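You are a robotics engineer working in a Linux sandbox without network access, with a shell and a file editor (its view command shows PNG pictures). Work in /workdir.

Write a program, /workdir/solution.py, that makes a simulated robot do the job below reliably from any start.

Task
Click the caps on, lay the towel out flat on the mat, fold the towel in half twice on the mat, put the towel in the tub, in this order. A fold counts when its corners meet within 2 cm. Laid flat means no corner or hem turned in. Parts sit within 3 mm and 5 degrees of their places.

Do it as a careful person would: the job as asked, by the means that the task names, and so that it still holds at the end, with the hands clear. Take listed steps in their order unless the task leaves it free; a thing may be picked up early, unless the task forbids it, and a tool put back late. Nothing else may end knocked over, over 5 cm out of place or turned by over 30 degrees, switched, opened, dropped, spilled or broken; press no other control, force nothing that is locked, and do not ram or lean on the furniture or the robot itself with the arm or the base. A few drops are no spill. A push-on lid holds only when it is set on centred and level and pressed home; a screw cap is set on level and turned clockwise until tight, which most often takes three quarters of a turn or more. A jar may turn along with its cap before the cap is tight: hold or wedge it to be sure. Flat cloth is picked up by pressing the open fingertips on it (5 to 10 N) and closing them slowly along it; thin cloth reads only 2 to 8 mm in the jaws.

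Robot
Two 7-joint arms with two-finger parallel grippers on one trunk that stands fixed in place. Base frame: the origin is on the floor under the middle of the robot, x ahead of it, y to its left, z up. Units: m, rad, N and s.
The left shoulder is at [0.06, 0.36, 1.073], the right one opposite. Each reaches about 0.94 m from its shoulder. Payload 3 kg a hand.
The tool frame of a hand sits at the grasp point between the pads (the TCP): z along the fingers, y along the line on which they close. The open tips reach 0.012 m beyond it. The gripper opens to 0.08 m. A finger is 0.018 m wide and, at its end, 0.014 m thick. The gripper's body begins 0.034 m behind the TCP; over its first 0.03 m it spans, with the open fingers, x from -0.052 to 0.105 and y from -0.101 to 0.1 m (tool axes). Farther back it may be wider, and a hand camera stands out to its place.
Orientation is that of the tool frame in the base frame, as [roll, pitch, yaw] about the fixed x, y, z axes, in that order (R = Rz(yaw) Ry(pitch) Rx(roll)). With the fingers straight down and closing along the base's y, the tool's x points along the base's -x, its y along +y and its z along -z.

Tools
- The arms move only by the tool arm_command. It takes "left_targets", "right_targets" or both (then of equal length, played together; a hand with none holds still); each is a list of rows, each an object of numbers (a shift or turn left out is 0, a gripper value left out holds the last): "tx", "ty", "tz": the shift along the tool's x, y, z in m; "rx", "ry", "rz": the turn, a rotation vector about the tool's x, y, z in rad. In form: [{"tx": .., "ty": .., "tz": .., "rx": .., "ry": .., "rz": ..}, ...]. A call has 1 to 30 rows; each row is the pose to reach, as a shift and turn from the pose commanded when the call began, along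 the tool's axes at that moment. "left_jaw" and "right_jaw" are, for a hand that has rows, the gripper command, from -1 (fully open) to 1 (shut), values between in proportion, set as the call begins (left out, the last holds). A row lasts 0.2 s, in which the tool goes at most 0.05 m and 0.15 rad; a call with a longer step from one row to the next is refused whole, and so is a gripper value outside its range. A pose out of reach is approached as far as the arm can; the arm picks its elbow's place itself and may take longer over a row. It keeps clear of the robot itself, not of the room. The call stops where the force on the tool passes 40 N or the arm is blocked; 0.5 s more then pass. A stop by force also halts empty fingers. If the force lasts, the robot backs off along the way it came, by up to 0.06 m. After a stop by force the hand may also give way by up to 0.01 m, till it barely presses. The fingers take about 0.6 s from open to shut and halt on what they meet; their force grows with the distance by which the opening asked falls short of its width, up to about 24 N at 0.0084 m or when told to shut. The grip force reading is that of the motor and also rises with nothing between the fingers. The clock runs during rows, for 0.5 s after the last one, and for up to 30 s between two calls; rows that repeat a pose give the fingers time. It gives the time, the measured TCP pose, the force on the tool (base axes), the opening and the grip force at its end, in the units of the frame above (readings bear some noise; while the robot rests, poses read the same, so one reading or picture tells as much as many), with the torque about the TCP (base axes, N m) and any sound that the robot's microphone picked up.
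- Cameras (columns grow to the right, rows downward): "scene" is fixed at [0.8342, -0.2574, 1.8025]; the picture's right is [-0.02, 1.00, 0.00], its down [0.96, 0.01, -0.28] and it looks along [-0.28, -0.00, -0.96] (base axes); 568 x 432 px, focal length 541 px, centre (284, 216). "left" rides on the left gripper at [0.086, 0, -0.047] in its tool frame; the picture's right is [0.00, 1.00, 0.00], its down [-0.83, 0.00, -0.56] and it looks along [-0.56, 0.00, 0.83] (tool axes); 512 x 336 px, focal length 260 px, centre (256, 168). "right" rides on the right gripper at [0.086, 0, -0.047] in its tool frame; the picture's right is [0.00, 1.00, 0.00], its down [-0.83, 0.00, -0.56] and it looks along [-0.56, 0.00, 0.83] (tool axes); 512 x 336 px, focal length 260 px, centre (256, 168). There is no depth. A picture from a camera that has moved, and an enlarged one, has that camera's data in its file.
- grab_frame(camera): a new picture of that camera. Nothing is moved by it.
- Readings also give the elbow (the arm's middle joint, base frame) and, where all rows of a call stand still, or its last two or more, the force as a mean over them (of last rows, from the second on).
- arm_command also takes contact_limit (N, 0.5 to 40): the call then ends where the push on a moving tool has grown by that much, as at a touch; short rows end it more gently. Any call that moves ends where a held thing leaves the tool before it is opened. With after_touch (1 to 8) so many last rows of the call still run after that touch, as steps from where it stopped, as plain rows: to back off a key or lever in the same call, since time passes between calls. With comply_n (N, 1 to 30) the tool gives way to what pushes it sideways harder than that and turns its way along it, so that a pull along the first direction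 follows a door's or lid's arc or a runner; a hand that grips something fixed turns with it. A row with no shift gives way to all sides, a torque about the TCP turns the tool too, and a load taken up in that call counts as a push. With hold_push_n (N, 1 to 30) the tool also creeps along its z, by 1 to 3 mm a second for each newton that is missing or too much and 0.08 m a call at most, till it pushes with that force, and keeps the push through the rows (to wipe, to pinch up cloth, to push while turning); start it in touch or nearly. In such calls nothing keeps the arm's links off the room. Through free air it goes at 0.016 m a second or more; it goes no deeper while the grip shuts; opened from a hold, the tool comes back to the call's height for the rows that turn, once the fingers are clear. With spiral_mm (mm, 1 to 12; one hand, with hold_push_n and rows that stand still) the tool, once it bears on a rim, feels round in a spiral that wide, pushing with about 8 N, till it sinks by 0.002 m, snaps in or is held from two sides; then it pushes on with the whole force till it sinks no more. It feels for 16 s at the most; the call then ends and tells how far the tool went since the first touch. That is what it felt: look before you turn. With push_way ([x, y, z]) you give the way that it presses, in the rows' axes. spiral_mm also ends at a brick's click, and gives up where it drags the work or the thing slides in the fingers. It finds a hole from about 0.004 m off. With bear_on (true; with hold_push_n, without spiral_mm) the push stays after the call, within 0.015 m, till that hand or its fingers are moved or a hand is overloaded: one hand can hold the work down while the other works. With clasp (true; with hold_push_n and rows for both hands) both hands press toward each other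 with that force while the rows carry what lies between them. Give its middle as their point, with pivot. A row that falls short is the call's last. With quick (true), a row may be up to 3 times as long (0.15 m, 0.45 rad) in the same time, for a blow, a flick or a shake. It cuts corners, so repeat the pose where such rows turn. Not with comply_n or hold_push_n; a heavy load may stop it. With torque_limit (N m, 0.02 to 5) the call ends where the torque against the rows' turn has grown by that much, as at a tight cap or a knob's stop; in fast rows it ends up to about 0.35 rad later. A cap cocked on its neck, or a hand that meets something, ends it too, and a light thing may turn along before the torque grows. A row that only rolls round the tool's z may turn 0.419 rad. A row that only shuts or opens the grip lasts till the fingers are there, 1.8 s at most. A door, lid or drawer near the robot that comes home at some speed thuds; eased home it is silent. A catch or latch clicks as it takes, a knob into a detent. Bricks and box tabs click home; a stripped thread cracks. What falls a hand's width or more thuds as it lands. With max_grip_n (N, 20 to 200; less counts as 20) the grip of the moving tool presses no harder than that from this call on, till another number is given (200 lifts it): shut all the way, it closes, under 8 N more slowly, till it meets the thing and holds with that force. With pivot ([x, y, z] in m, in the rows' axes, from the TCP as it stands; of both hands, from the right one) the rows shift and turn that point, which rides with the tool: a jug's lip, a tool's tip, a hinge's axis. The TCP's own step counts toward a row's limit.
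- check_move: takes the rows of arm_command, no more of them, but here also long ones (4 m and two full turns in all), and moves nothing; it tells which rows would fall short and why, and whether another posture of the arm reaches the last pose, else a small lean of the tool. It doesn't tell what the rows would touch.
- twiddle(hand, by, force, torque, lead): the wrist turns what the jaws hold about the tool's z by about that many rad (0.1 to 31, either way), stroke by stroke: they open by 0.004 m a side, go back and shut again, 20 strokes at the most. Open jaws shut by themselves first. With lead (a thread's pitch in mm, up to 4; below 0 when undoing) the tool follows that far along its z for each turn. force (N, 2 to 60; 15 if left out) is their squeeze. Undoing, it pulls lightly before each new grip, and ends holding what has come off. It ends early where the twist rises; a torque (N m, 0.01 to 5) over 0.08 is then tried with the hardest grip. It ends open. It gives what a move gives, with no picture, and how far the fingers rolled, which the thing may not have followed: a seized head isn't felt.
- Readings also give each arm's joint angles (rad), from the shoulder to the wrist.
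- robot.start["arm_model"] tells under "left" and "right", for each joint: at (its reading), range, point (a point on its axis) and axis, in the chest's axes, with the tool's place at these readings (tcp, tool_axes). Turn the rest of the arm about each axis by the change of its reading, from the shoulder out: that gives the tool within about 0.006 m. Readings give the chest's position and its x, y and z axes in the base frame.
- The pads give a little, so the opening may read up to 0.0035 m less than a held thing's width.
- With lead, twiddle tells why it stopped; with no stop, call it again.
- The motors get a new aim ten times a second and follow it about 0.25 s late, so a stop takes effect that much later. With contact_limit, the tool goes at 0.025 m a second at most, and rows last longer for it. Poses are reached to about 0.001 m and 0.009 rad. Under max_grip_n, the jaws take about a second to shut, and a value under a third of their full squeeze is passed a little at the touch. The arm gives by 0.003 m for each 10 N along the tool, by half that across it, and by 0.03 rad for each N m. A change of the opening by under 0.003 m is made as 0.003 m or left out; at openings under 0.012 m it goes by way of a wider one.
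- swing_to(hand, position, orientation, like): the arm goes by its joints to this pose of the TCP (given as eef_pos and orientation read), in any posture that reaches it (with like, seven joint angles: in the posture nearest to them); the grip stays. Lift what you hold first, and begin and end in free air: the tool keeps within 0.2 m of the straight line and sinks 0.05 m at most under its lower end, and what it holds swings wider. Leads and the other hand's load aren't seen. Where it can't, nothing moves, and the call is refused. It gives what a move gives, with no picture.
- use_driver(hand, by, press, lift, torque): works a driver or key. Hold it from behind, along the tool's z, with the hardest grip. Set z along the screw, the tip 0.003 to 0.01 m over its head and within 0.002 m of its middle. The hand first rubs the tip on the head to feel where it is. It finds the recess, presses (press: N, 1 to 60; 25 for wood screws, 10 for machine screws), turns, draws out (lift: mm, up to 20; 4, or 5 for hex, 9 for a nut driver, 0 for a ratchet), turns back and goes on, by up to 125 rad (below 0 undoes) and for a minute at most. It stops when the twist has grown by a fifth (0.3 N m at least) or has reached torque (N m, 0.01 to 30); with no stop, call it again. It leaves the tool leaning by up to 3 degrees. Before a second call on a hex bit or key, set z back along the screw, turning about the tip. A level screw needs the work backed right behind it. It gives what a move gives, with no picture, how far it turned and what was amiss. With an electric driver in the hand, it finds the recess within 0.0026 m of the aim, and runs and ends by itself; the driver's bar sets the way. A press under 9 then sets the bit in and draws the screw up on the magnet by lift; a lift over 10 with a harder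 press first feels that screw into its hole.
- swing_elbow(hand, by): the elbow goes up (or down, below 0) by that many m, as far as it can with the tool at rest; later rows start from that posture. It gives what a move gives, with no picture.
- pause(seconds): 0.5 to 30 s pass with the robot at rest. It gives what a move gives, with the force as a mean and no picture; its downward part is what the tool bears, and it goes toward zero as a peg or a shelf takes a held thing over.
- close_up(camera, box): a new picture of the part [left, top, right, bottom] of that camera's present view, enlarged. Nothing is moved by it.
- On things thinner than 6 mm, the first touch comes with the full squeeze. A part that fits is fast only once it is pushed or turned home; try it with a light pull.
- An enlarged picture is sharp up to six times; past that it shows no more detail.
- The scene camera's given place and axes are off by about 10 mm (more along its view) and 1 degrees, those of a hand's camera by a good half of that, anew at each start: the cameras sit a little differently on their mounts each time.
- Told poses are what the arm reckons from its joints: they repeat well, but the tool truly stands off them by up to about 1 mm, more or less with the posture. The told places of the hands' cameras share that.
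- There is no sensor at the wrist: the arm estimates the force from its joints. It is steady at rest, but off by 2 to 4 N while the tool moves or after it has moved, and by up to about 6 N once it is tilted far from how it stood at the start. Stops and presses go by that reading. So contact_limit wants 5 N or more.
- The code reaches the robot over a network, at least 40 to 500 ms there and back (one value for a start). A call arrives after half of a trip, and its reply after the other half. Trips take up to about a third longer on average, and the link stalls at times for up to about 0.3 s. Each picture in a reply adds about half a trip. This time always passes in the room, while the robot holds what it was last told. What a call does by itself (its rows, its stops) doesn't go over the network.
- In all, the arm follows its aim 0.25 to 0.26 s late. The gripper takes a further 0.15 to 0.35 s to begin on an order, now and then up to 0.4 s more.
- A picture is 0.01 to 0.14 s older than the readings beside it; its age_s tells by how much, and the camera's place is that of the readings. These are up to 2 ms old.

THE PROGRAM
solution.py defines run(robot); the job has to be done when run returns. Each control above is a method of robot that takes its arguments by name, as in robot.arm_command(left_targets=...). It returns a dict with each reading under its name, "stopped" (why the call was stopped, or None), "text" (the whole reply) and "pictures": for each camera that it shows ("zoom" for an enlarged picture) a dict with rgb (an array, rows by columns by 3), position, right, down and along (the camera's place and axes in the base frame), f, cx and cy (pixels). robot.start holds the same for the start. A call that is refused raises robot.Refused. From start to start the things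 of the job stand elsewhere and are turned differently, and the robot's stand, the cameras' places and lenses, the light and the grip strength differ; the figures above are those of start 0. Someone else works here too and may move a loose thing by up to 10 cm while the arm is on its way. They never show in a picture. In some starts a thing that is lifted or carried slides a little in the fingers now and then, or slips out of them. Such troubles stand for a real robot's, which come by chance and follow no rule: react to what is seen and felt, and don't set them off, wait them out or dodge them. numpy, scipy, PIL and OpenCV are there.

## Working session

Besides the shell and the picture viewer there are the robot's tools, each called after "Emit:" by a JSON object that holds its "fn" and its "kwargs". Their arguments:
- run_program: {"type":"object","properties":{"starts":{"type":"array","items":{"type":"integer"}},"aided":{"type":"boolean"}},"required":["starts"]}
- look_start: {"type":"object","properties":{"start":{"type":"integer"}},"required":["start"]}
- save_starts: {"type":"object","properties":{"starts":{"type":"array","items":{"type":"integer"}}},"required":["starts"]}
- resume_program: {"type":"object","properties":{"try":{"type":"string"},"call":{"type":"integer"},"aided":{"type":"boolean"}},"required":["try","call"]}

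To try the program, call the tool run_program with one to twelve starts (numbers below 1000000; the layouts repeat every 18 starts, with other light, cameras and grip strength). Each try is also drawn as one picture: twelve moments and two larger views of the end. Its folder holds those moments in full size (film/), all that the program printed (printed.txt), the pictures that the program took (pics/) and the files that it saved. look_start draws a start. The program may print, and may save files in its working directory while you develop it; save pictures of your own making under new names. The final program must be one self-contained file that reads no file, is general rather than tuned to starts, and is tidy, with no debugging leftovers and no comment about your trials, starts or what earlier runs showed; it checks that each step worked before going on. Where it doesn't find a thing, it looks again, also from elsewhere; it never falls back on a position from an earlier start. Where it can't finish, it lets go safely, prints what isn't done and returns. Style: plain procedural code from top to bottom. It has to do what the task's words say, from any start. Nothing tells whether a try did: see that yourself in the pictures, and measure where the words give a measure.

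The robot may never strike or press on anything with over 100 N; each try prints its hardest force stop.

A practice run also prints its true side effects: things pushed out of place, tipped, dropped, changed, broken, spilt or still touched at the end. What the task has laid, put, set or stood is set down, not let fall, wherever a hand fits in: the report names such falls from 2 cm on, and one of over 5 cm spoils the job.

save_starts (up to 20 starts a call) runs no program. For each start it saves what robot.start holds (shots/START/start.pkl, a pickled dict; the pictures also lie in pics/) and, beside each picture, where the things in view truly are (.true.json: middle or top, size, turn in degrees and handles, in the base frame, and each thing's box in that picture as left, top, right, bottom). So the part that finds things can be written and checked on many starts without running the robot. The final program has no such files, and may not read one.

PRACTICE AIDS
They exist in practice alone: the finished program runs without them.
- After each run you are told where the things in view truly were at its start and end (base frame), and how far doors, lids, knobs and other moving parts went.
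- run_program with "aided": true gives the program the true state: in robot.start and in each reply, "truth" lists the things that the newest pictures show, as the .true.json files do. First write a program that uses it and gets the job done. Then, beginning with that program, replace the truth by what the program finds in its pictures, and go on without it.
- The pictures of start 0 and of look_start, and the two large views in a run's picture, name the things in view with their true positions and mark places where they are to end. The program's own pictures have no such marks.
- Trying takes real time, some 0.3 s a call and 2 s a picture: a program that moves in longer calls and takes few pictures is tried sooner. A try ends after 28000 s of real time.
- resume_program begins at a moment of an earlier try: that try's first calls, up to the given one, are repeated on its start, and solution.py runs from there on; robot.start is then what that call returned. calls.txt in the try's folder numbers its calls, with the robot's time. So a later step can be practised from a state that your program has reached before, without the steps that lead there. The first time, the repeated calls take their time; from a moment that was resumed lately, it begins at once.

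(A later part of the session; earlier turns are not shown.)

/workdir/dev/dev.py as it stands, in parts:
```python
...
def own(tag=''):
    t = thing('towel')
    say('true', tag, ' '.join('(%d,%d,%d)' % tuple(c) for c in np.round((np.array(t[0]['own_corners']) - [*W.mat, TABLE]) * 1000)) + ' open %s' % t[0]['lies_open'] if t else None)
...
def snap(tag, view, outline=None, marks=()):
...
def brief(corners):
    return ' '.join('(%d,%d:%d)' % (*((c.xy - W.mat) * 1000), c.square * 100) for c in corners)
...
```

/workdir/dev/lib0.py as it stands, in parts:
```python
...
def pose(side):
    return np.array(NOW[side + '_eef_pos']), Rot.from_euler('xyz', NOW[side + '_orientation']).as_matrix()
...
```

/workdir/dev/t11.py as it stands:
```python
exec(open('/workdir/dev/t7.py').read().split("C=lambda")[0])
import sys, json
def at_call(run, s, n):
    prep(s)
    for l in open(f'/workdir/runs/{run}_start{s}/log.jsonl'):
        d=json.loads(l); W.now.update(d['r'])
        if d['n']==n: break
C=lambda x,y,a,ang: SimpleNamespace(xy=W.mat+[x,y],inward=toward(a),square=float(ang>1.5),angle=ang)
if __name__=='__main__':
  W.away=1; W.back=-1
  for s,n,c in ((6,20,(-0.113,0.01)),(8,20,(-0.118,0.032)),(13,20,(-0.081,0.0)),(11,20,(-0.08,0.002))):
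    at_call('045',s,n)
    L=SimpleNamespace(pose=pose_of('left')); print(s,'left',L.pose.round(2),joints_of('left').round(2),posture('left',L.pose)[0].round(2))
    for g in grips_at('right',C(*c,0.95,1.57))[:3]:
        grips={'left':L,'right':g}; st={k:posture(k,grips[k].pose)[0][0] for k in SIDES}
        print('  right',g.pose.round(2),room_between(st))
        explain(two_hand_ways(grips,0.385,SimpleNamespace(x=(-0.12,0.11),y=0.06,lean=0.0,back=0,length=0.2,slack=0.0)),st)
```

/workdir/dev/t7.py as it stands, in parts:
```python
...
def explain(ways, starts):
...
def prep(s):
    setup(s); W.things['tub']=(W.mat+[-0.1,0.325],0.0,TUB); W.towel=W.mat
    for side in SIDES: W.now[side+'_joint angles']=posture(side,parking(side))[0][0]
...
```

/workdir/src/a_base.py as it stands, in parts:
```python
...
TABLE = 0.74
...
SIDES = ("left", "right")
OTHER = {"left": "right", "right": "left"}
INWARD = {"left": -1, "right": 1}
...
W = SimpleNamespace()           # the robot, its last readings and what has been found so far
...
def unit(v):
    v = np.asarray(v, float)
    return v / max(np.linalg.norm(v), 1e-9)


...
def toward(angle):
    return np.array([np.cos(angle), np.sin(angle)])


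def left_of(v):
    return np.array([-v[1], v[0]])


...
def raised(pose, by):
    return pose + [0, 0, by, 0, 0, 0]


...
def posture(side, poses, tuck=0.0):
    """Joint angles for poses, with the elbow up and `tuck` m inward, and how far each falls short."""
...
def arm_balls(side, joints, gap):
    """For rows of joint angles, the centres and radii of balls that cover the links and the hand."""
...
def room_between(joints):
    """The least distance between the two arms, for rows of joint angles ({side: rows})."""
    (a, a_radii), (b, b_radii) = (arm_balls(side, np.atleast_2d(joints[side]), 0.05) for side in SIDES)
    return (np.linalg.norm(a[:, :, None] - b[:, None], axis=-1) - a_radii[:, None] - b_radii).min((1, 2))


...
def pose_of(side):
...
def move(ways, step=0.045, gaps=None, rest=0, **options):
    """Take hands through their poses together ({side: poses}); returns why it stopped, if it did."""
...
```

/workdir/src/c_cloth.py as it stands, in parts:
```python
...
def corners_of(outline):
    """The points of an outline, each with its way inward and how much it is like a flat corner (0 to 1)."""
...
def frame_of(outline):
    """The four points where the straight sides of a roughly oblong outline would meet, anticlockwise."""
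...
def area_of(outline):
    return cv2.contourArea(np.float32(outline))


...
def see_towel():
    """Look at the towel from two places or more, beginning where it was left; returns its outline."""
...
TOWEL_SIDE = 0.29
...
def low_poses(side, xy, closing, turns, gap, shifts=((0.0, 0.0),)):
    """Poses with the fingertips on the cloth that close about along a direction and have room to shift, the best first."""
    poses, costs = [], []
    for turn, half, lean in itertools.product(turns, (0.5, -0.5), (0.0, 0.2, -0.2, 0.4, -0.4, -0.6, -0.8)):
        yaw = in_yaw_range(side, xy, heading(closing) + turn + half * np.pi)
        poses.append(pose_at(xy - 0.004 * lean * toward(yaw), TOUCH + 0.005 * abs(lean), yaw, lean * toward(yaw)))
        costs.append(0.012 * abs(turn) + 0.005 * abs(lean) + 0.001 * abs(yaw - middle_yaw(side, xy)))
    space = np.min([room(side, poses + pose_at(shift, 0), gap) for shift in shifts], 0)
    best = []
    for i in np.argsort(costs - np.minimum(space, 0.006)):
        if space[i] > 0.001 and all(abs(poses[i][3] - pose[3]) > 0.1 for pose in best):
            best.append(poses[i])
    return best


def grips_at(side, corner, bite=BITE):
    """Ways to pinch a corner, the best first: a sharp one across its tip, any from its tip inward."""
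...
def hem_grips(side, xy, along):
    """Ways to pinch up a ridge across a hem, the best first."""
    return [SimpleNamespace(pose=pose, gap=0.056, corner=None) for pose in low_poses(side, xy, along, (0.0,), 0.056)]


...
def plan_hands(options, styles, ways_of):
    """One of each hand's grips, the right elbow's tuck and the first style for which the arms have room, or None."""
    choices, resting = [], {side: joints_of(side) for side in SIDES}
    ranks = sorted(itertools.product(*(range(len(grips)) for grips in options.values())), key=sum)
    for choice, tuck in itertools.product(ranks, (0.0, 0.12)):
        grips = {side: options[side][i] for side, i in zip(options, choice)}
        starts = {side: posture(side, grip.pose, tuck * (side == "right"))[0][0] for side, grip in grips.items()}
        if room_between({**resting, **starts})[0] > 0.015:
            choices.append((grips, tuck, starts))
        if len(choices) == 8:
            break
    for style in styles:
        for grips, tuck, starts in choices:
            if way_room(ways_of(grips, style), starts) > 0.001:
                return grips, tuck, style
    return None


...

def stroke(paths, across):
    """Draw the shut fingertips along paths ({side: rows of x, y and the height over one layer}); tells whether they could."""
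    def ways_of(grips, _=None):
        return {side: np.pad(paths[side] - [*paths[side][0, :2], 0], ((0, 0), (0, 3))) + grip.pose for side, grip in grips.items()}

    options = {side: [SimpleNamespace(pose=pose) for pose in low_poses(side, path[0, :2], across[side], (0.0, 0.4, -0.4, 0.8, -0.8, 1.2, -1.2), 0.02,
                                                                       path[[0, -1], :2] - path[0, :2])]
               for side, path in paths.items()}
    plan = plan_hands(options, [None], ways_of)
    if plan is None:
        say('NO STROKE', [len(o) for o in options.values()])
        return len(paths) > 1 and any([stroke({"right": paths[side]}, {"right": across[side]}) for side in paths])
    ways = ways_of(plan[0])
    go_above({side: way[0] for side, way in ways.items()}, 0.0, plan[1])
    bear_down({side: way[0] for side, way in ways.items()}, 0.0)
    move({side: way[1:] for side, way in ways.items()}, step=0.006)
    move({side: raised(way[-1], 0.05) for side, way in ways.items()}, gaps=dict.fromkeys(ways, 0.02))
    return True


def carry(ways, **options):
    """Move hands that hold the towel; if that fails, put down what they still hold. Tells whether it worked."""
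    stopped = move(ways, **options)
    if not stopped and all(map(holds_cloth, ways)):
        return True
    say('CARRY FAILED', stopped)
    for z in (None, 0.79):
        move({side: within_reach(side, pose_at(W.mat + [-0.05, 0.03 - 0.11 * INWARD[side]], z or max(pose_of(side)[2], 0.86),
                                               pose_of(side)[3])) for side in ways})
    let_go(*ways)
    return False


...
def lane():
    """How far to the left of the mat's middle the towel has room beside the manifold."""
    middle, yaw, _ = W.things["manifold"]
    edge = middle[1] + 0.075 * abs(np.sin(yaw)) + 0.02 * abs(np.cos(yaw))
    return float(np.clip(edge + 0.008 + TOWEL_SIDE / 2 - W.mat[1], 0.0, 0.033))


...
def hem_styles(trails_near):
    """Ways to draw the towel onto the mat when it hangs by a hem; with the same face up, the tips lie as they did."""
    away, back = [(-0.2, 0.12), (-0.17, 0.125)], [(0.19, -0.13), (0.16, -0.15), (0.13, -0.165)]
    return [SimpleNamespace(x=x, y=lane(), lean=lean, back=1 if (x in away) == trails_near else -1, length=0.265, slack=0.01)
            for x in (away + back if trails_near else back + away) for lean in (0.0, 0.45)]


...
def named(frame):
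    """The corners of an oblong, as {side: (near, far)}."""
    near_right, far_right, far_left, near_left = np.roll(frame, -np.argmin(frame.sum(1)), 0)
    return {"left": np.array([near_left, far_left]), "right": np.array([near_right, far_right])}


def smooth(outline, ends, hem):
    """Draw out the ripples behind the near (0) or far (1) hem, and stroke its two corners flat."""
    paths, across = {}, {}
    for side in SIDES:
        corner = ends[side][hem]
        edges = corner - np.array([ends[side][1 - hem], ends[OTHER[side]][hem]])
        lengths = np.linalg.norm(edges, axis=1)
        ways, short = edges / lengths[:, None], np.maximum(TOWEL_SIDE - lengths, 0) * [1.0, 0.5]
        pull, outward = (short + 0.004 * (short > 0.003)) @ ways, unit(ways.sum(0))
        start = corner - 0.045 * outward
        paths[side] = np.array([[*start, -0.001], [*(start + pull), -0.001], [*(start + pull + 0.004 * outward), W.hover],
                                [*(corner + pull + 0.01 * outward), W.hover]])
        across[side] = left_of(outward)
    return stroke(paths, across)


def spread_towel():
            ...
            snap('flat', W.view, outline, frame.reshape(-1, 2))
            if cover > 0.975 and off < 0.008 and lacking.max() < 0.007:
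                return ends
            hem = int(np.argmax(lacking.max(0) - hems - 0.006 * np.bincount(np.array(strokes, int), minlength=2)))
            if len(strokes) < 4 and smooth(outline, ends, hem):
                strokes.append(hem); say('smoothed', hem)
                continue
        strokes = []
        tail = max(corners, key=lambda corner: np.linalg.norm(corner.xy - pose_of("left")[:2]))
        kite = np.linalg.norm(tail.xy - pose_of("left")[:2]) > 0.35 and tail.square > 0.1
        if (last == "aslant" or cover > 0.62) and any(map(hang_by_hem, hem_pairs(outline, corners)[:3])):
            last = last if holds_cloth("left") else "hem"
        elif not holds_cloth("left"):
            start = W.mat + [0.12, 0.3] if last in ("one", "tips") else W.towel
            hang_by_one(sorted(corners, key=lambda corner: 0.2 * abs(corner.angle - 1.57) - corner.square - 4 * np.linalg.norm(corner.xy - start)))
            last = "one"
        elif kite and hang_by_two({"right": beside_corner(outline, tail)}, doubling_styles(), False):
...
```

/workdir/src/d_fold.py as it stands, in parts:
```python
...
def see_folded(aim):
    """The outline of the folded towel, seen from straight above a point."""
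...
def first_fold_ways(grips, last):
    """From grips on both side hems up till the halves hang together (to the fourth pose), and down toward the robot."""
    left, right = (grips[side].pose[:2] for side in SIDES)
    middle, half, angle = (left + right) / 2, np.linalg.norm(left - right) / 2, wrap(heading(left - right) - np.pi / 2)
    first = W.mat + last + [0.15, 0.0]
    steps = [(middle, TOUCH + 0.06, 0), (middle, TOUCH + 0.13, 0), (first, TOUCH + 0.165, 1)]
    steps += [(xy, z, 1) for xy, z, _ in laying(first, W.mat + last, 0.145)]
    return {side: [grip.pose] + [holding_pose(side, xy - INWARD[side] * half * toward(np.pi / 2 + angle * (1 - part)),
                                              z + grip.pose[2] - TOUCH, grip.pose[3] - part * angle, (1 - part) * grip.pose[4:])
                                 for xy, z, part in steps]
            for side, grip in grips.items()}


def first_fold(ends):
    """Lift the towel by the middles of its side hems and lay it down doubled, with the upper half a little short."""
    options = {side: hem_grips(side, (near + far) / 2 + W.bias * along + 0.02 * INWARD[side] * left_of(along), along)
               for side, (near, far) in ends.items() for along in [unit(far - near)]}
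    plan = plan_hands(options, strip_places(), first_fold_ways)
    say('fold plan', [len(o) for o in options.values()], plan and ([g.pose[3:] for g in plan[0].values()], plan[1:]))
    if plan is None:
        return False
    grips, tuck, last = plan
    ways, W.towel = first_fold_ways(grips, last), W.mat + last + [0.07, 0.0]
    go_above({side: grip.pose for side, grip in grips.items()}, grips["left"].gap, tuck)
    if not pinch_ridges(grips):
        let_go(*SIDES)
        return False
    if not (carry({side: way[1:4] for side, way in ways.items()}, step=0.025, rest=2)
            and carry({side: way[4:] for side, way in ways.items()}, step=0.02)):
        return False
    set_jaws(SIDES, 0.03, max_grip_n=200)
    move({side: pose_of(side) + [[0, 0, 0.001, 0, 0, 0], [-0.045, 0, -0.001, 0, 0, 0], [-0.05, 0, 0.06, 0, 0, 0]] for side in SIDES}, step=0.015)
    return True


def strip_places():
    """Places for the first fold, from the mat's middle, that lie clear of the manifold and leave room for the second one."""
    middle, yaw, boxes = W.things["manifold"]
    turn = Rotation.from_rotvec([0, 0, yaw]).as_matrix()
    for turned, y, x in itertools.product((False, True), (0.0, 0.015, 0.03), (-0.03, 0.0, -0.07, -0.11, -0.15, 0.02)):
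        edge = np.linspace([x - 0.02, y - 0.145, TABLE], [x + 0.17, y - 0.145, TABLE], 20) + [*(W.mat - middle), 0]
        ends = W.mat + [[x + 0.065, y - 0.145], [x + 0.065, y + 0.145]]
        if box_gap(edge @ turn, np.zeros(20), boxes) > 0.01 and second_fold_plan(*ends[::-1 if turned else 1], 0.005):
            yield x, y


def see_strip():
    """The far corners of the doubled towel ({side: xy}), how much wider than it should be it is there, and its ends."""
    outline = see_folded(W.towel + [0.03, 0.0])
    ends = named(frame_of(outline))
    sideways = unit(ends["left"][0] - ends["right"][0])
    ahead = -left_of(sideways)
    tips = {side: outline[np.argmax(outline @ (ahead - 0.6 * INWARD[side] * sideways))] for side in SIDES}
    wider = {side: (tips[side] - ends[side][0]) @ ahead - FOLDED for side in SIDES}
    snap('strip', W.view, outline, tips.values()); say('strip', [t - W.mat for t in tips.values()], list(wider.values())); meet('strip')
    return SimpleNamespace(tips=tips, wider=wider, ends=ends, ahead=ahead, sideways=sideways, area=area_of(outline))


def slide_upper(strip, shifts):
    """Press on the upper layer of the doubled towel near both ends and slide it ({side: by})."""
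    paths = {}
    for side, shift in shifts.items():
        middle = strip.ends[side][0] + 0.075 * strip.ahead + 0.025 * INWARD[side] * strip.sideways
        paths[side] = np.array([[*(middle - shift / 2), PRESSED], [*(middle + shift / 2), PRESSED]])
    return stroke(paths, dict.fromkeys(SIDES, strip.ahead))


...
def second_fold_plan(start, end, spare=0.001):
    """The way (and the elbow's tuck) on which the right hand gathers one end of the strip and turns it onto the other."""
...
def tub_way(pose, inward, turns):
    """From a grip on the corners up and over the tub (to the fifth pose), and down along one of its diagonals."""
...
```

View /workdir/pics/m.png

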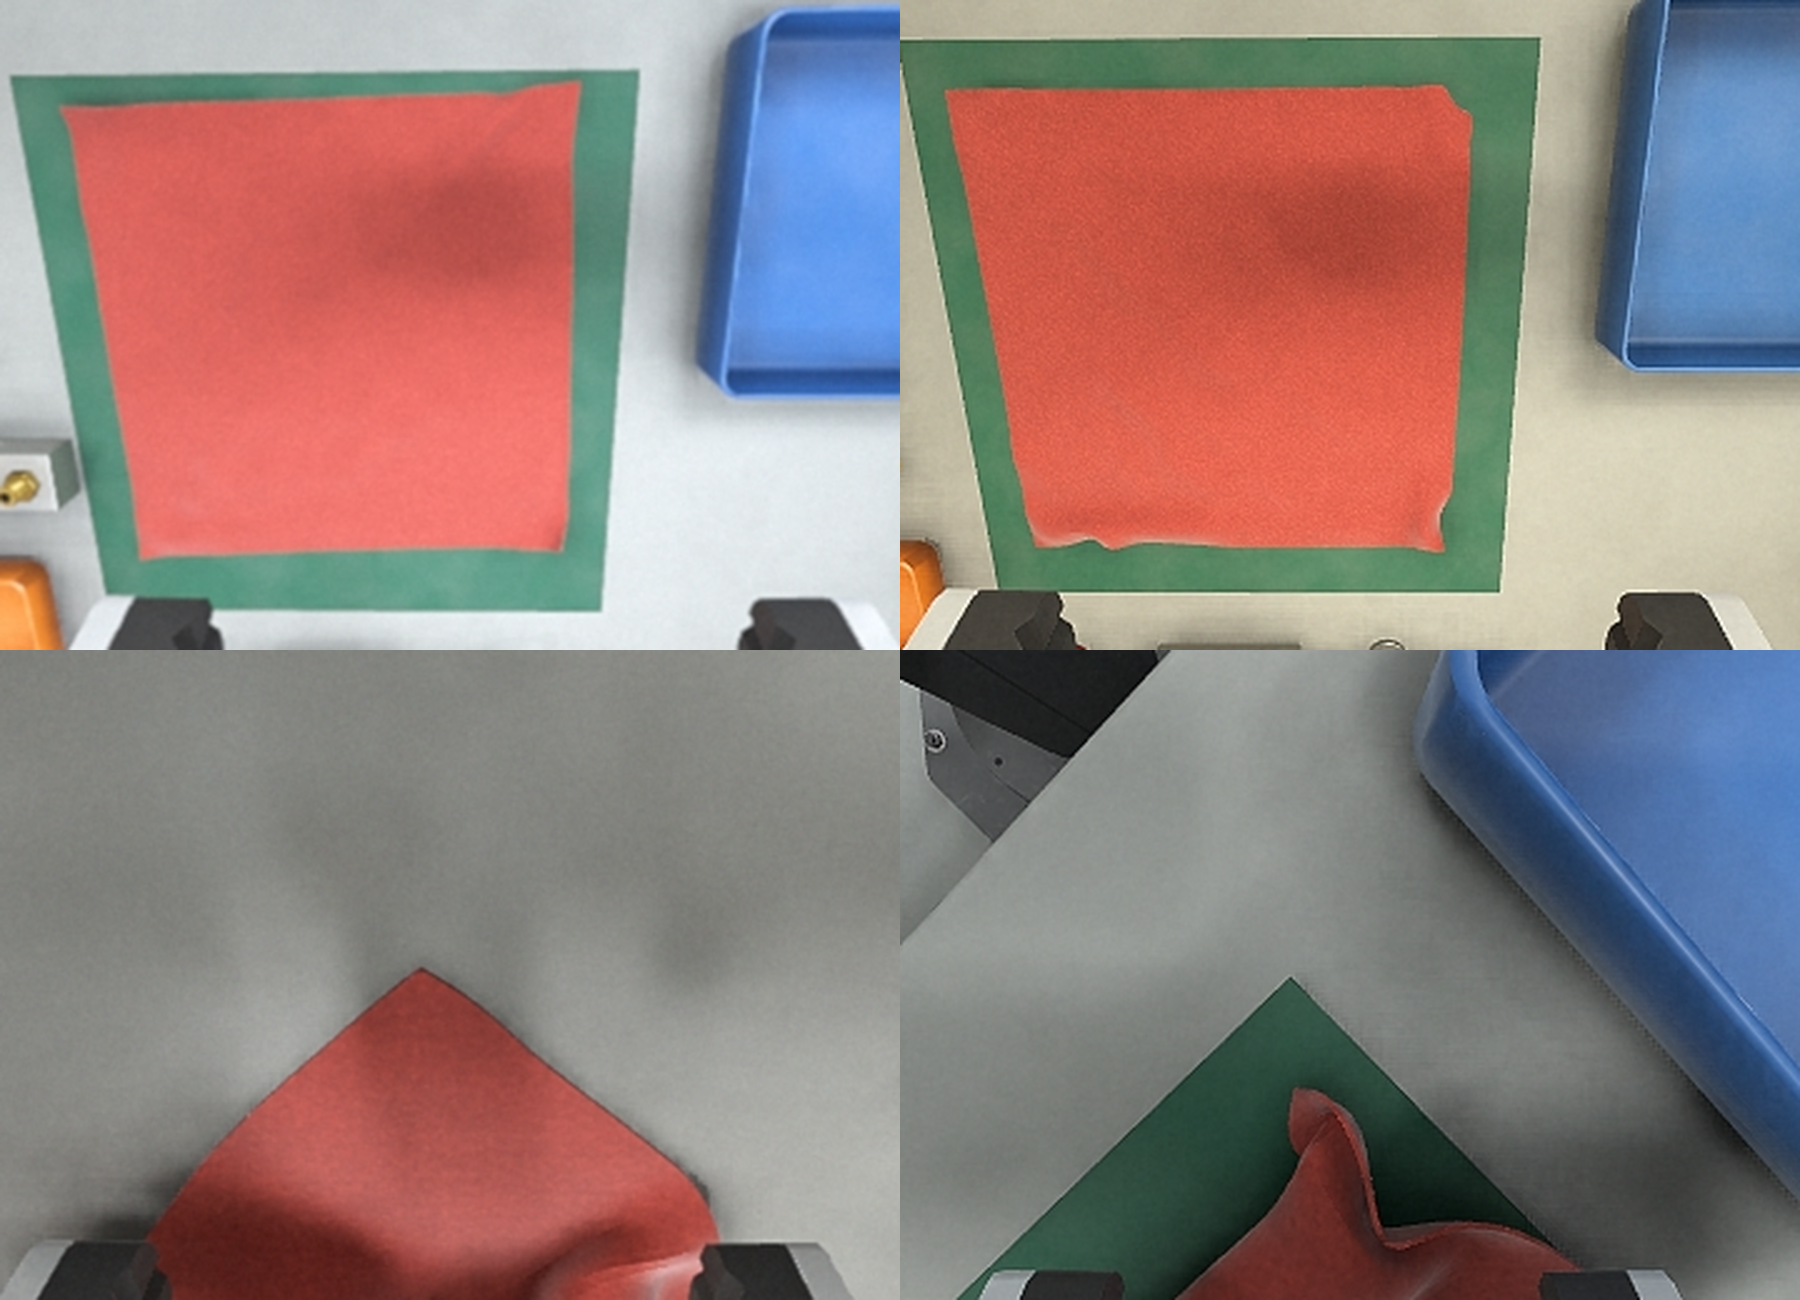

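```bash
cd /workdir; python3 - <<'E'
import json,glob,numpy as np,collections
np.set_printoptions(precision=3,suppress=True,linewidth=200)
for d in sorted(glob.glob('runs/048_start*')):
    L=[json.loads(l) for l in open(d+'/log.jsonl')]
    for i,l in enumerate(L):
        s=l['r'].get('stopped') or ''
        if 'passed its limit at 40' in s:
            side='left' if 'left hand' in s else 'right'
            print(d[5:],l['n'],s[:260]); 
            for k in (i-1,i):
                r=L[k]['r']; print('     ',L[k]['call'],len(L[k]['kw'].get(side+'_targets',[])),L[k]['kw'].get(side+'_jaw'),np.array(r[side+'_eef_pos']),np.array(r[side+'_contact_force']).round(1),np.array(r[side+'_orientation']).round(1),r[side+'_finger_gap'])
L=[json.loads(l) for l in open('runs/048_start7/log.jsonl')]
T=collections.Counter(); N=collections.Counter()
for a,b in zip(L,L[1:]):
    k=b['call']+('_c' if 'contact_limit' in b['kw'] else ''); T[k]+=b['r'].get('t',0)-a['r'].get('t',0) if 't' in b['r'] and 't' in a['r'] else 0; N[k]+=1
print(T,N)
E
```

```text
048_start0 147 stopped in row 13 (left hand): the force on the tool passed its limit at 40 N (the readings are from after the stop); the commanded pose is now the measured one
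      arm_command 2 None [ 0.722 -0.149  0.757] [0.9 0.7 4.5] [3.1 0.4 2.7] 0.0
      arm_command 13 None [ 0.773 -0.102  0.755] [0.  0.1 0.4] [3.1 0.4 2.7] 0.0
048_start1 165 stopped in row 4 (right hand): the force on the tool passed its limit at 40 N (the readings are from after the stop); the commanded pose is now the measured one
      arm_command 2 None [ 0.413 -0.266  0.755] [ 2.1 -1.9  2.4] [ 3.1  0.  -2.4] 0.0
      arm_command 13 None [ 0.412 -0.274  0.755] [-1.8  0.  18.4] [-3.1 -0.  -2.4] 0.0
048_start13 77 stopped in row 6 (right hand): the force on the tool passed its limit at 40 N (the readings are from after the stop); the commanded pose is now the measured one
      arm_command 1 -0.3449748946020035 [ 0.411 -0.26   0.767] [-0.7 -0.9 -0.1] [ 3.1  0.  -2.1] 0.0536
      arm_command 7 None [ 0.41  -0.261  0.754] [-0.7 -1.  -2. ] [ 3.1 -0.  -2.1] 0.0536
048_start13 119 stopped in row 6 (left hand): the force on the tool passed its limit at 40 N (the readings are from after the stop); the commanded pose is now the measured one
      arm_command 1 -0.3449748946020035 [0.434 0.01  0.768] [-0.3 -1.1 -1. ] [-3.1 -0.4  2.1] 0.0536
      arm_command 7 None [0.435 0.009 0.756] [-1.   0.4  1. ] [-3.1 -0.4  2.1] 0.0536
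048_start2 14 stopped in row 7 (left hand): the force on the tool passed its limit at 40 N (the readings are from after the stop); the commanded pose is now the measured one
      arm_command 1 -0.7612547199252704 [0.671 0.339 0.767] [-1.1 -1.8  0.7] [-3.1 -0.  -1.3] 0.0699
      arm_command 7 None [0.671 0.339 0.752] [ 0.2 -1.1  0.4] [-3.1  0.  -1.3] 0.0699
048_start2 153 stopped in row 1 (left hand): the force on the tool passed its limit at 40 N (the readings are from after the stop); the commanded pose is now the measured one
      arm_command 1 None [ 0.595 -0.033  0.753] [-0.9 -0.7  4.2] [3.1 0.  0.7] 0.0798
      arm_command 3 1.0 [ 0.595 -0.033  0.754] [-0.4 -1.3  0.9] [-3.1  0.   0.7] 0.069
048_start2 177 stopped in row 7 (right hand): the force on the tool passed its limit at 40 N (the readings are from after the stop); the commanded pose is now the measured one
      arm_command 1 -0.8054974430509365 [ 0.347 -0.269  0.766] [ 0.3 -0.5  1.8] [-3.1 -0.  -2.5] 0.072
      arm_command 7 None [ 0.347 -0.27   0.753] [0.  0.1 3.2] [ 3.1  0.  -2.5] 0.0718
048_start4 70 stopped in row 4 (right hand): the force on the tool passed its limit at 40 N (the readings are from after the stop); the commanded pose is now the measured one
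      arm_command 2 None [ 0.379 -0.301  0.757] [-0.6 -0.1 12.1] [ 3.1  0.4 -0.7] 0.0
      arm_command 13 None [ 0.378 -0.294  0.757] [1.3 0.1 2.6] [ 3.1  0.4 -0.7] 0.0
048_start4 93 stopped in row 3 (right hand): the force on the tool passed its limit at 40 N (the readings are from after the stop); the commanded pose is now the measured one
      arm_command 2 None [ 0.555 -0.537  0.755] [ 1.3 -1.6  3.9] [-3.1  0.  -3.1] 0.0
      arm_command 14 None [ 0.559 -0.538  0.756] [-0.5 -1.2  1.3] [-3.1 -0.  -3.1] 0.0
048_start6 29 stopped in row 1 (right hand): the force on the tool passed its limit at 40 N (the readings are from after the stop); the commanded pose is now the measured one
      arm_command 3 None [ 0.519 -0.346  0.755] [-8.5 -0.3 28.6] [-3.1 -0.  -1.2] 0.0562
      arm_command 2 1.0 [ 0.519 -0.346  0.755] [1.5 0.3 3.5] [-3.1 -0.  -1.2] 0.003
048_start6 133 stopped in row 1 (right hand): the force on the tool passed its limit at 40 N (the readings are from after the stop); the commanded pose is now the measured one
      arm_command 2 None [ 0.58  -0.508  0.758] [-0.9 -0.4  0.5] [-3.1  0.4  2.4] 0.0
      arm_command 12 None [ 0.58  -0.508  0.758] [-1.4 -0.4 -2.9] [-3.1  0.4  2.4] 0.0
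048_start6 151 stopped in row 2 (right hand): the force on the tool passed its limit at 40 N (the readings are from after the stop); the commanded pose is now the measured one
      arm_command 2 None [ 0.58  -0.51   0.758] [-1.1 -1.7 -0.2] [-3.1  0.4  2.4] 0.0
      arm_command 12 None [ 0.581 -0.509  0.758] [ 0.8  0.5 -1.4] [-3.1  0.4  2.4] 0.0
Counter({'arm_command': 301.99999999999966, 'swing_to': 164.69999999999985, 'arm_command_c': 17.700000000000003, 'grab_frame': 0, 'close_up': 0}) Counter({'arm_command': 179, 'swing_to': 86, 'grab_frame': 53, 'arm_command_c': 9, 'close_up': 6})
```

```bash
cd /workdir; cp src/c_cloth.py dev/c_cloth_v5.py; cp src/d_fold.py dev/d_fold_v1.py; python3 - <<'E'
p='src/c_cloth.py'; s=open(p).read()
old=s[s.index('def smooth('):s.index('        tail = max(corners')]
new='''def draw_apart(outline, left, right):
    """Stroke out to the two corners of a diagonal, press them flat and draw them apart until it is taut."""
    line, paths = unit(left - right), {}
    slack = max(np.sqrt(2) * TOWEL_SIDE - np.linalg.norm(left - right), 0.0) / 2
    shift = np.clip((W.mat + [-0.012, lane()] - (left + right) / 2) @ line, -slack, slack) * line
    for side, corner, out in (("left", left, line), ("right", right, -line)):
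        press = outline[np.argmin(np.linalg.norm(outline - corner - 0.03 * out, axis=1))] - W.inside * out
        paths[side] = np.array([[*(press - 0.03 * out), 0.008], [*press, 0.004], [*press, -0.002],
                                [*(press + shift + (slack + W.extra) * out), -0.002]])
    return stroke(paths, line)


def spread_towel():
    """Lay the towel out flat on the mat; returns its corners."""
    last, drawn = None, []
    for _ in range(W.rounds):
        outline = see_towel()
        corners, cover, ends = corners_of(outline), area_of(outline) / TOWEL_SIDE ** 2, named(frame_of(outline))
        frame = np.stack([ends[side] for side in SIDES])
        sides = np.concatenate([np.linalg.norm(np.diff(frame, axis=axis), axis=-1).ravel() for axis in (0, 1)])
        diagonals = np.linalg.norm(frame[0] - frame[1, ::-1], axis=1)
        off, lacking = abs(sides - TOWEL_SIDE - 0.003).max(), np.linalg.norm(outline - frame[:, :, None], axis=-1).min(-1)
        say('SEEN %.3f' % cover, (sides * 1000).round(), (diagonals * 1000).round(), (lacking.ravel() * 1000).round(), brief(corners) if cover < 0.8 else ''); own()
        if cover > 0.82 and off < 0.05 and lacking.max() < 0.03 and abs(frame - W.mat).max() < 0.195:
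            snap('flat', W.view, outline, frame.reshape(-1, 2))
            if len(set(drawn)) == 2 and cover > 0.975 and off < 0.011 and lacking.max() < 0.008:
                return ends
            k = 1 - drawn[-1] if drawn else int(np.argmin(diagonals))
            if len(drawn) < 5 and draw_apart(outline, frame[0, k], frame[1, 1 - k]):
                drawn.append(k); say('drawn', k)
                continue
        drawn = []
'''
s=s.replace(old,new)
old=s[s.index('def stroke('):s.index('def carry(')]
new='''def stroke(paths, along):
    """Draw the shut fingertips along paths ({side: rows of x, y and the height over one layer}); tells whether they could."""
    def ways_of(grips, _=None):
        return {side: np.pad(paths[side] - [*paths[side][0, :2], 0], ((0, 0), (0, 3))) + grip.pose for side, grip in grips.items()}

    turns = (0.0, 0.4, -0.4, 0.8, -0.8, 1.2, -1.2, 1.57)
    options = {side: [SimpleNamespace(pose=pose) for pose in low_poses(side, path[0, :2], along, turns, 0.03, path[[0, -1], :2] - path[0, :2])]
               for side, path in paths.items()}
    plan = plan_hands(options, [None], ways_of)
    if plan is None:
        say('NO STROKE', [len(o) for o in options.values()])
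        return False
    ways = ways_of(plan[0])
    go_above({side: way[0] for side, way in ways.items()}, 0.0, plan[1])
    bear_down({side: way[0] for side, way in ways.items()}, 0.0)
    move({side: way[1:] for side, way in ways.items()}, step=0.004)
    say('stroke', *['%s y%.1f l%.1f F%s' % (side[0], way[0][3], np.linalg.norm(way[0][4:]), np.round(W.now[side + '_contact_force'])) for side, way in ways.items()])
    move({side: raised(pose_of(side), 0.05) for side in ways})
    return True


'''
s=s.replace(old,new)
s=s.replace("[(0.19, -0.13), (0.16, -0.15), (0.13, -0.165)]","[(0.18, -0.145), (0.16, -0.15), (0.13, -0.165)]")
open(p,'w').write(s)

p='src/d_fold.py'; s=open(p).read()
s=s.replace('''"""From grips on both side hems up till the halves hang together (to the fourth pose), and down toward the robot."""''','''"""From grips on both side hems up till the halves hang together (to the fourth pose), and down away from the robot."""''')
s=s.replace("first = W.mat + last + [0.15, 0.0]","first = W.mat + last - [W.drag, 0.0]")
s=s.replace("(near + far) / 2 + W.bias * along","(near + far) / 2 - W.bias * along")
s=s.replace("W.mat + last + [0.07, 0.0]","W.mat + last - [0.065, 0.0]")
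s=s.replace("[-0.045, 0, -0.001, 0, 0, 0], [-0.05, 0, 0.06, 0, 0, 0]","[0.035, 0, -0.001, 0, 0, 0], [0.035, 0, 0.06, 0, 0, 0]")
s=s.replace("(-0.03, 0.0, -0.07, -0.11, -0.15, 0.02)):","(0.1, 0.06, 0.02, 0.13, -0.02, 0.15)):")
s=s.replace("np.linspace([x - 0.02, y - 0.145, TABLE], [x + 0.17, y - 0.145, TABLE], 20)","np.linspace([x - 0.17, y - 0.145, TABLE], [x + 0.02, y - 0.145, TABLE], 20)")
s=s.replace("[[x + 0.065, y - 0.145], [x + 0.065, y + 0.145]]","[[x - 0.065, y - 0.145], [x - 0.065, y + 0.145]]")
s=s.replace('''    outline = see_folded(W.towel + [0.03, 0.0])
    ends = named(frame_of(outline))
''','''    outline = see_folded(W.towel - [0.03, 0.0])
    ends = {side: end[::-1] for side, end in named(frame_of(outline)).items()}
''')
s=s.replace("ahead = -left_of(sideways)","ahead = left_of(sideways)")
s=s.replace("return stroke(paths, dict.fromkeys(SIDES, strip.ahead))","return stroke(paths, strip.ahead)")
open(p,'w').write(s)
E
cat > dev/t14.py <<'E'
exec(open('/workdir/dev/t11.py').read().split("if __name__")[0])
import time
W.beyond=0.005; W.tilt=0.3; W.bias=0.006; W.inside=0.014; W.extra=0.004; W.drag=0.18
rng=np.random.default_rng(0)
got=[]
def go_above(poses,gap,tuck): got.append('/'.join('%d'%(10*np.linalg.norm(p[4:])+.5) for p in poses.values()))
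bear_down=move=lambda *a,**k:None
def say(*a):
    if a[0]=='NO STROKE': got.append('NONE%s'%a[1])
def square(c,a,h=(0.145,0.145)): return c+np.array([(-1,-1),(1,-1),(1,1),(-1,1)])*h@np.array([toward(a),left_of(toward(a))])
for s in map(int,sys.argv[1:]):
  for k in range(4):
    prep(s); got.clear(); off=rng.uniform(-1,1,3)*[.02,.02,.08]*(k>0)
    sq=square(W.mat+[-.012,lane()]+off[:2],off[2]); ends=named(sq); fr=np.stack([ends[k] for k in SIDES])
    for d in (0,1): draw_apart(sq,fr[0,d],fr[1,1-d])
    options = {side: hem_grips(side, (near + far) / 2 - W.bias * along + 0.02 * INWARD[side] * left_of(along), along) for side, (near, far) in ends.items() for along in [unit(far - near)]}
    plan=plan_hands(options,strip_places(),first_fold_ways)
    if not plan: print(s,off.round(2),*got,'NO FOLD1',[len(o) for o in options.values()]); continue
    x,y=plan[2]; got.append('f1 %.2f %.3f'%(x,y))
    off2=rng.uniform(-1,1,3)*[.01,.006,.04]*(k>0)
    sq=square(W.mat+[x-.065,y]+off2[:2],off2[2],(0.0725,0.145)); e={k:v[::-1] for k,v in named(sq).items()}
    sideways=unit(e['left'][0]-e['right'][0]); st=SimpleNamespace(ends=e,ahead=left_of(sideways),sideways=sideways)
    slide_upper(st,{k:0.03*st.ahead for k in SIDES})
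    m={k:v.mean(0) for k,v in e.items()}
    for side in SIDES:
        p=second_fold_plan(m[OTHER[side]],m[side])
        if p: break
    if not p: print(s,off.round(2),*got,'NO FOLD2'); continue
    got.append('f2 %s %.2f'%(side,np.linalg.norm(p.way[-1][4:])))
    corner=SimpleNamespace(xy=e[side][1],inward=unit(-st.ahead+INWARD[side]*sideways),angle=1.57,square=1)
    options = {"right": [grip for grip in grips_at("right", corner, 0.028) if grip.across]}
    plan = plan_hands(options, (0, 1, -1), lambda grips, turns: {"right": tub_way(grips["right"].pose, corner.inward, turns)})
    got+=['tub',plan and (plan[0]['right'].pose[3:].round(1).tolist(),plan[1:])]
    if k==0 or 'NONE' in str(got) or not plan: print(s,off.round(2),*got)
E
python3 dev/t14.py 0 1 2 3 4 5 6 7 8 > /tmp/a.txt 2>&1 & python3 dev/t14.py 9 10 11 12 13 14 15 16 17 > /tmp/b.txt 2>&1; wait; cat /tmp/a.txt /tmp/b.txt
```

```text
0 [ 0. -0. -0.] 2/0 4/0 f1 0.10 0.000 4/0 f2 left 0.30 tub ([2.4, -0.0, 0.0], (0.0, 0))
1 [ 0. -0.  0.] 2/2 0/0 f1 0.06 0.000 2/0 f2 left 0.30 tub ([2.4, -0.0, 0.0], (0.0, 0))
2 [-0.  0.  0.] 4/0 0/0 f1 0.13 0.030 0/0 f2 left 0.30 tub ([2.4, -0.0, 0.0], (0.0, 0))
2 [-0.01 -0.01 -0.01] 2/0 0/0 NO FOLD1 [2, 1]
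3 [-0.  0.  0.] 2/2 0/0 f1 0.06 0.000 2/0 f2 left 0.30 tub ([2.4, -0.0, 0.0], (0.0, 0))
3 [-0.    0.    0.08] 0/0 0/0 f1 0.06 0.000 2/2 NO FOLD2
4 [0. 0. 0.] 2/0 4/0 f1 0.02 0.000 0/0 f2 left 0.30 tub ([2.4, -0.0, 0.0], (0.0, 0))
4 [-0.02  0.01 -0.08] 4/2 4/0 NO FOLD1 [1, 2]
5 [0. 0. 0.] 2/0 0/0 f1 0.10 0.000 0/0 f2 left 0.30 tub ([2.4, -0.0, 0.0], (0.0, 0))
6 [ 0. -0.  0.] 2/2 4/0 f1 0.02 0.000 0/0 f2 left 0.30 tub ([2.4, -0.0, 0.0], (0.0, 0))
6 [-0.    0.02 -0.07] 4/0 4/0 NO FOLD1 [1, 2]
7 [-0. -0. -0.] 2/2 2/0 f1 0.06 0.000 4/0 f2 left 0.30 tub ([2.4, -0.0, 0.0], (0.0, 0))
8 [ 0.  0. -0.] 2/0 0/0 f1 0.10 0.015 0/0 f2 left 0.30 tub ([2.4, -0.0, 0.0], (0.0, 0))
9 [ 0. -0. -0.] 2/0 0/0 f1 0.10 0.000 0/0 f2 left 0.30 tub ([2.4, -0.0, 0.0], (0.0, 0))
10 [ 0. -0.  0.] 2/4 6/0 f1 -0.02 0.030 0/0 f2 left 0.05 tub ([2.4, -0.3, 0.3], (0.0, 0))
10 [ 0.01 -0.   -0.06] 6/2 NONE[0, 16] f1 -0.02 0.030 4/0 f2 left 0.05 tub ([2.3, -0.3, 0.3], (0.0, 0))
10 [ 0.   -0.01 -0.02] 4/2 NONE[0, 16] f1 -0.02 0.030 0/0 f2 left 0.05 tub ([2.4, -0.3, 0.3], (0.0, 0))
11 [-0.  0.  0.] 2/0 0/0 f1 0.10 0.000 0/0 f2 left 0.30 tub ([2.4, -0.0, 0.0], (0.0, 0))
12 [-0.  0. -0.] 2/2 4/0 f1 0.02 0.015 4/0 f2 left 0.05 tub ([2.4, -0.1, 0.1], (0.0, 0))
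13 [-0.  0.  0.] 4/2 0/0 f1 0.02 0.000 2/0 f2 left 0.30 tub ([2.4, -0.0, 0.0], (0.0, 0))
14 [-0. -0.  0.] 2/0 0/0 f1 0.10 0.000 0/0 f2 left 0.30 tub ([2.4, -0.0, 0.0], (0.0, 0))
15 [-0.  0. -0.] 2/0 4/0 NO FOLD1 [1, 2]
15 [ 0.01 -0.    0.05] 0/2 4/0 NO FOLD1 [1, 2]
15 [-0.02 -0.01 -0.07] 2/0 4/0 NO FOLD1 [1, 2]
16 [-0. -0. -0.] 2/0 0/0 f1 0.10 0.000 0/0 f2 left 0.30 tub ([2.4, -0.0, 0.0], (0.0, 0))
17 [ 0.  0. -0.] 2/0 2/0 f1 0.10 0.000 0/0 f2 left 0.30 tub ([2.4, -0.0, 0.0], (0.0, 0))
```

```bash
cd /workdir; cat > dev/t15.py <<'E'
exec(open('/workdir/dev/t14.py').read().split("for s in map")[0])
for s,off in ((15,(0,0,0)),(4,(-.02,.01,-.08)),(6,(0,.02,-.07)),(2,(-.01,-.01,-.01))):
    prep(s); sq=square(W.mat+[-.012,lane()]+off[:2],off[2]); ends=named(sq)
    options = {side: hem_grips(side, (near + far) / 2 - W.bias * along + 0.02 * INWARD[side] * left_of(along), along) for side, (near, far) in ends.items() for along in [unit(far - near)]}
    P=list(strip_places()); print(s,P[:6])
    for l in options['left']:
      for r in options['right']:
        grips={'left':l,'right':r}; st={k:posture(k,grips[k].pose)[0][0] for k in SIDES}; print(' ',l.pose[3:].round(2),r.pose[3:].round(2),room_between(st),st['left'].round(1))
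        explain(first_fold_ways(grips,P[min(2,len(P)-1)]),st)
E
python3 dev/t15.py | sed 's/np.float64//g'
```

```text
15 [(0.1, 0.0), (0.06, 0.0), (0.02, 0.0), (0.13, 0.0), (-0.02, 0.0), (0.15, 0.0)]
  [-1.57 -0.    0.2 ] [ 1.57 -0.    0.  ] [0.0064] [ 1.   1.2 -0.1  0.9 -0.1  1.2 -0.6]
    left  []
    right  [(0.008, 'manifold', 56, 1)]
    between 0.005 3
  [-1.57 -0.    0.2 ] [-1.57  0.   -0.  ] [0.0063] [ 1.   1.2 -0.1  0.9 -0.1  1.2 -0.6]
    left  []
    right  []
    between 0.005 3
4 [(0.02, 0.0), (0.13, 0.0), (-0.02, 0.0), (0.15, 0.0), (0.02, 0.015), (0.13, 0.015)]
  [-1.65  0.02  0.2 ] [1.49 0.   0.  ] [0.0003] [ 1.1  1.2 -0.1  0.9 -0.1  1.2 -0.6]
    left  [(0.009, 'tub', 56, 48)]
    right [0.0, 0.0, 0.013, 0.017, 0.0, 0.0, 0.0, 0.0] []
    between -0.001 3
  [-1.65  0.02  0.2 ] [-1.65 -0.   -0.  ] [0.0002] [ 1.1  1.2 -0.1  0.9 -0.1  1.2 -0.6]
    left  [(0.009, 'tub', 56, 48)]
    right [0.0, 0.0, 0.013, 0.017, 0.0, 0.0, 0.0, 0.0] []
    between -0.001 3
6 [(0.02, 0.0), (-0.02, 0.0), (0.06, 0.015), (0.02, 0.015), (-0.02, 0.015), (0.1, 0.03)]
  [-1.64  0.01  0.2 ] [1.5 0.  0. ] [0.0033] [ 1.   1.2 -0.1  0.9 -0.1  1.2 -0.6]
    left  []
    right  [(0.006, 'manifold', 56, 48)]
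    between 0.002 3
  [-1.64  0.01  0.2 ] [-1.64 -0.   -0.  ] [0.0032] [ 1.   1.2 -0.1  0.9 -0.1  1.2 -0.6]
    left  []
    right  []
    between 0.002 3
2 [(0.13, 0.0), (0.15, 0.0), (0.13, 0.015), (0.15, 0.015), (0.13, 0.03), (0.15, 0.03)]
  [-1.58  0.    0.2 ] [1.56 0.   0.  ] [0.0435] [ 0.8  0.7 -0.1  1.9 -0.2  0.7 -0.7]
    left  [(0.009, 'news', 28, 48)]
    right  [(-0.011, 'bell', 30, 48), (0.006, 'manifold', 46, 0)]
    between 0.039 13
  [-1.58  0.    0.2 ] [-1.58 -0.   -0.  ] [0.0435] [ 0.8  0.7 -0.1  1.9 -0.2  0.7 -0.7]
    left  [(0.009, 'news', 28, 48)]
    right  [(-0.012, 'bell', 28, 48), (0.006, 'manifold', 12, 0)]
    between 0.04 13
  [ 1.56 -0.   -0.2 ] [1.56 0.   0.  ] [0.0709] [0.5 0.6 0.1 2.1 0.3 0.3 1.9]
    left  [(0.008, 'news', 8, 48)]
    right  [(-0.011, 'bell', 30, 48), (0.006, 'manifold', 46, 0)]
    between 0.048 48
  [ 1.56 -0.   -0.2 ] [-1.58 -0.   -0.  ] [0.0452] [0.5 0.6 0.1 2.1 0.3 0.3 1.9]
    left  [(0.008, 'news', 8, 48)]
    right  [(-0.012, 'bell', 28, 48), (0.006, 'manifold', 12, 0)]
    between 0.045 0
```

```bash
cd /workdir; cat >> dev/t15.py <<'E'
        (a,ar),(b,br)=(arm_balls(k,st[k][None],0.05) for k in SIDES); D=np.linalg.norm(a[0][:,None]-b[0],axis=-1)-ar[:,None]-br; i,j=np.unravel_index(D.argmin(),D.shape); print('BALL',s,i,j,a[0][i],b[0][j],D.min())
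E
python3 dev/t15.py | grep BALL
```

```text
BALL 15 0 3 [ 0.522  -0.2719  0.9584] [ 0.4558 -0.3854  0.9616] 0.0064341327372034185
BALL 15 0 3 [ 0.522  -0.2719  0.9584] [ 0.4557 -0.3852  0.9616] 0.006324385280589762
BALL 4 0 3 [ 0.4587 -0.3117  0.9584] [ 0.3896 -0.4162  0.9616] 0.0002734375425882951
BALL 4 0 3 [ 0.4587 -0.3117  0.9584] [ 0.3896 -0.4161  0.9616] 0.00022445133321774557
BALL 6 0 3 [ 0.4778 -0.3017  0.9584] [ 0.4067 -0.4084  0.9615] 0.0032830302086803154
BALL 6 0 3 [ 0.4778 -0.3017  0.9584] [ 0.4067 -0.4083  0.9615] 0.0031781634672299885
BALL 2 3 3 [ 0.3988 -0.0305  0.962 ] [ 0.4083 -0.2037  0.9615] 0.04352185140835191
BALL 2 3 3 [ 0.3988 -0.0305  0.962 ] [ 0.4083 -0.2037  0.9615] 0.04352599289288944
BALL 2 3 3 [ 0.4045 -0.0029  0.9662] [ 0.4083 -0.2037  0.9615] 0.07088324673684987
BALL 2 56 56 [ 0.5125 -0.084   0.8263] [ 0.5117 -0.1673  0.8085] 0.04517078020958323
```

```bash
cd /workdir; python3 - <<'E'
p='src/c_cloth.py'; s=open(p).read()
s=s.replace("(0.0, 0.2, -0.2, 0.4, -0.4, -0.6, -0.8)):","(0.0, 0.1, -0.1, 0.2, -0.2, 0.4, -0.4, 0.6, -0.6, -0.8)):")
s=s.replace("if room_between({**resting, **starts})[0] > 0.015:","if room_between({**resting, **starts})[0] > 0.005:")
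s=s.replace("0.012 * abs(turn) + 0.005 * abs(lean)","0.012 * abs(turn) + 0.008 * abs(lean)")
open(p,'w').write(s)
p='src/d_fold.py'; s=open(p).read()
s=s.replace("np.linspace([x - 0.17, y - 0.145, TABLE]","np.linspace([x - W.drag, y - 0.145, TABLE]").replace("boxes) > 0.01 and","boxes) > 0.004 and").replace("(0.0, 0.015, 0.03), (0.1,","(0.0, 0.016, 0.033), (0.1,")
s=s.replace("*ends[::-1 if turned else 1], 0.005)","*ends[::-1 if turned else 1], 0.007)")
open(p,'w').write(s)
E
sed -i 's/for k in range(4)/for k in range(6)/' dev/t14.py
python3 dev/t14.py 0 1 2 3 4 5 6 7 8 > /tmp/a.txt 2>&1 & python3 dev/t14.py 9 10 11 12 13 14 15 16 17 > /tmp/b.txt 2>&1; wait; cat /tmp/a.txt /tmp/b.txt | sed 's/tub (.*/T/'
```

```text
0 [ 0. -0. -0.] 1/0 4/0 f1 0.10 0.000 1/0 f2 left 0.30 T
1 [-0.  0.  0.] 1/2 0/0 f1 0.06 0.000 1/0 f2 left 0.30 T
2 [-0.  0. -0.] 4/0 0/0 f1 0.10 0.033 0/0 f2 left 0.30 T
3 [-0.  0.  0.] 1/1 0/0 f1 0.06 0.000 1/0 f2 left 0.30 T
4 [-0.  0. -0.] 1/0 4/0 f1 0.02 0.000 0/0 f2 left 0.30 T
5 [ 0. -0. -0.] 1/0 0/0 f1 0.10 0.000 0/0 f2 left 0.30 T
6 [ 0. -0.  0.] 1/1 4/0 f1 0.02 0.000 0/0 f2 left 0.30 T
7 [ 0.  0. -0.] 1/1 2/0 f1 0.06 0.000 1/0 f2 left 0.30 T
8 [ 0. -0. -0.] 1/0 0/0 f1 0.10 0.016 0/0 f2 left 0.30 T
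9 [ 0. -0. -0.] 1/0 0/0 f1 0.10 0.000 0/0 f2 left 0.30 T
10 [-0.  0.  0.] 2/1 6/0 NO FOLD1 [2, 2]
10 [-0.01  0.   -0.03] 4/2 6/0 NO FOLD1 [2, 2]
10 [ 0.   -0.01 -0.02] 4/1 NONE[0, 16] NO FOLD1 [2, 2]
10 [ 0.02 -0.01  0.02] 2/0 NONE[0, 15] NO FOLD1 [1, 2]
10 [-0.02  0.01  0.05] 1/1 4/0 NO FOLD1 [1, 2]
10 [-0.01  0.02 -0.07] 6/1 6/0 NO FOLD1 [1, 2]
11 [-0. -0. -0.] 1/0 0/0 f1 0.10 0.000 0/0 f2 left 0.30 T
12 [ 0.  0. -0.] 2/1 4/0 f1 0.02 0.016 1/0 f2 left 0.05 T
13 [ 0. -0. -0.] 4/1 0/0 f1 0.02 0.000 1/0 f2 left 0.30 T
14 [-0.  0.  0.] 1/0 0/0 f1 0.10 0.000 0/0 f2 left 0.30 T
15 [ 0.  0. -0.] 1/0 4/0 f1 0.10 0.000 0/0 f2 left 0.30 T
16 [-0.  0. -0.] 1/0 0/0 f1 0.10 0.000 0/0 f2 left 0.30 T
17 [ 0.  0. -0.] 1/0 1/0 f1 0.10 0.000 0/0 f2 left 0.30 T
```

```bash
cd /workdir; cat > dev/t15.py <<'E'
exec(open('/workdir/dev/t14.py').read().split("for s in map")[0])
for s,off in ((10,(0,0,0)),):
    prep(s); sq=square(W.mat+[-.012,lane()]+off[:2],off[2]); ends=named(sq)
    options = {side: hem_grips(side, (near + far) / 2 - W.bias * along + 0.02 * INWARD[side] * left_of(along), along) for side, (near, far) in ends.items() for along in [unit(far - near)]}
    P=list(strip_places()); print(s,P)
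    for y in (0,0.016,0.033): print(y,*['%.2f:%s%s%s'%(x,'1' if plan_hands(options,[(x,y)],first_fold_ways) else '.','L' if second_fold_plan(*e) else '.','R' if second_fold_plan(*e[::-1]) else '.') for x in (-0.03,-0.02,0.02,0.06,0.1,0.13,0.15) for e in [W.mat+[[x-.065,y-.145],[x-.065,y+.145]]]])
    for l in options['left']:
      for r in options['right'][:1]:
        grips={'left':l,'right':r}; st={k:posture(k,grips[k].pose)[0][0] for k in SIDES}; print(' ',l.pose[3:].round(2),r.pose[3:].round(2),room_between(st),st['left'].round(1))
        ways=first_fold_ways(grips,(0.13,0.016)); explain(ways,st); print(ways['left'][-1])
E
python3 dev/t15.py | sed 's/np.float64//g'
```

```text
10 [(0.15, 0.016), (0.15, 0.033), (0.13, 0.016), (0.15, 0.016), (0.13, 0.033), (0.15, 0.033)]
0 -0.03:1.. -0.02:1.. 0.02:1.. 0.06:1.. 0.10:1.R 0.13:.LR 0.15:.LR
0.016 -0.03:1L. -0.02:1L. 0.02:1.. 0.06:1.. 0.10:1.R 0.13:.LR 0.15:.LR
0.033 -0.03:1L. -0.02:1L. 0.02:1.. 0.06:1.. 0.10:1.R 0.13:.LR 0.15:.LR
  [-1.57 -0.    0.1 ] [-1.57  0.   -0.  ] [0.0299] [ 0.8  1.2 -0.   0.9 -0.   1.1 -0.8]
    left  [(0.001, 'table', 30, 48), (0.008, 'tub', 56, 0)]
    right  [(-0.011, 'bell', 28, 48)]
    between 0.029 13
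[ 0.77   -0.1642  0.763  -1.5708  0.5229 -0.3861]
  [ 1.57  0.   -0.4 ] [-1.57  0.   -0.  ] [0.0649] [0.6 1.  0.2 1.4 0.3 0.5 2. ]
    left  [(-0.003, 'table', 28, 48)]
    right  [(-0.011, 'bell', 28, 48)]
    between 0.047 31
[ 0.77   -0.1632  0.7645  1.0349  0.5233 -0.3856]
```

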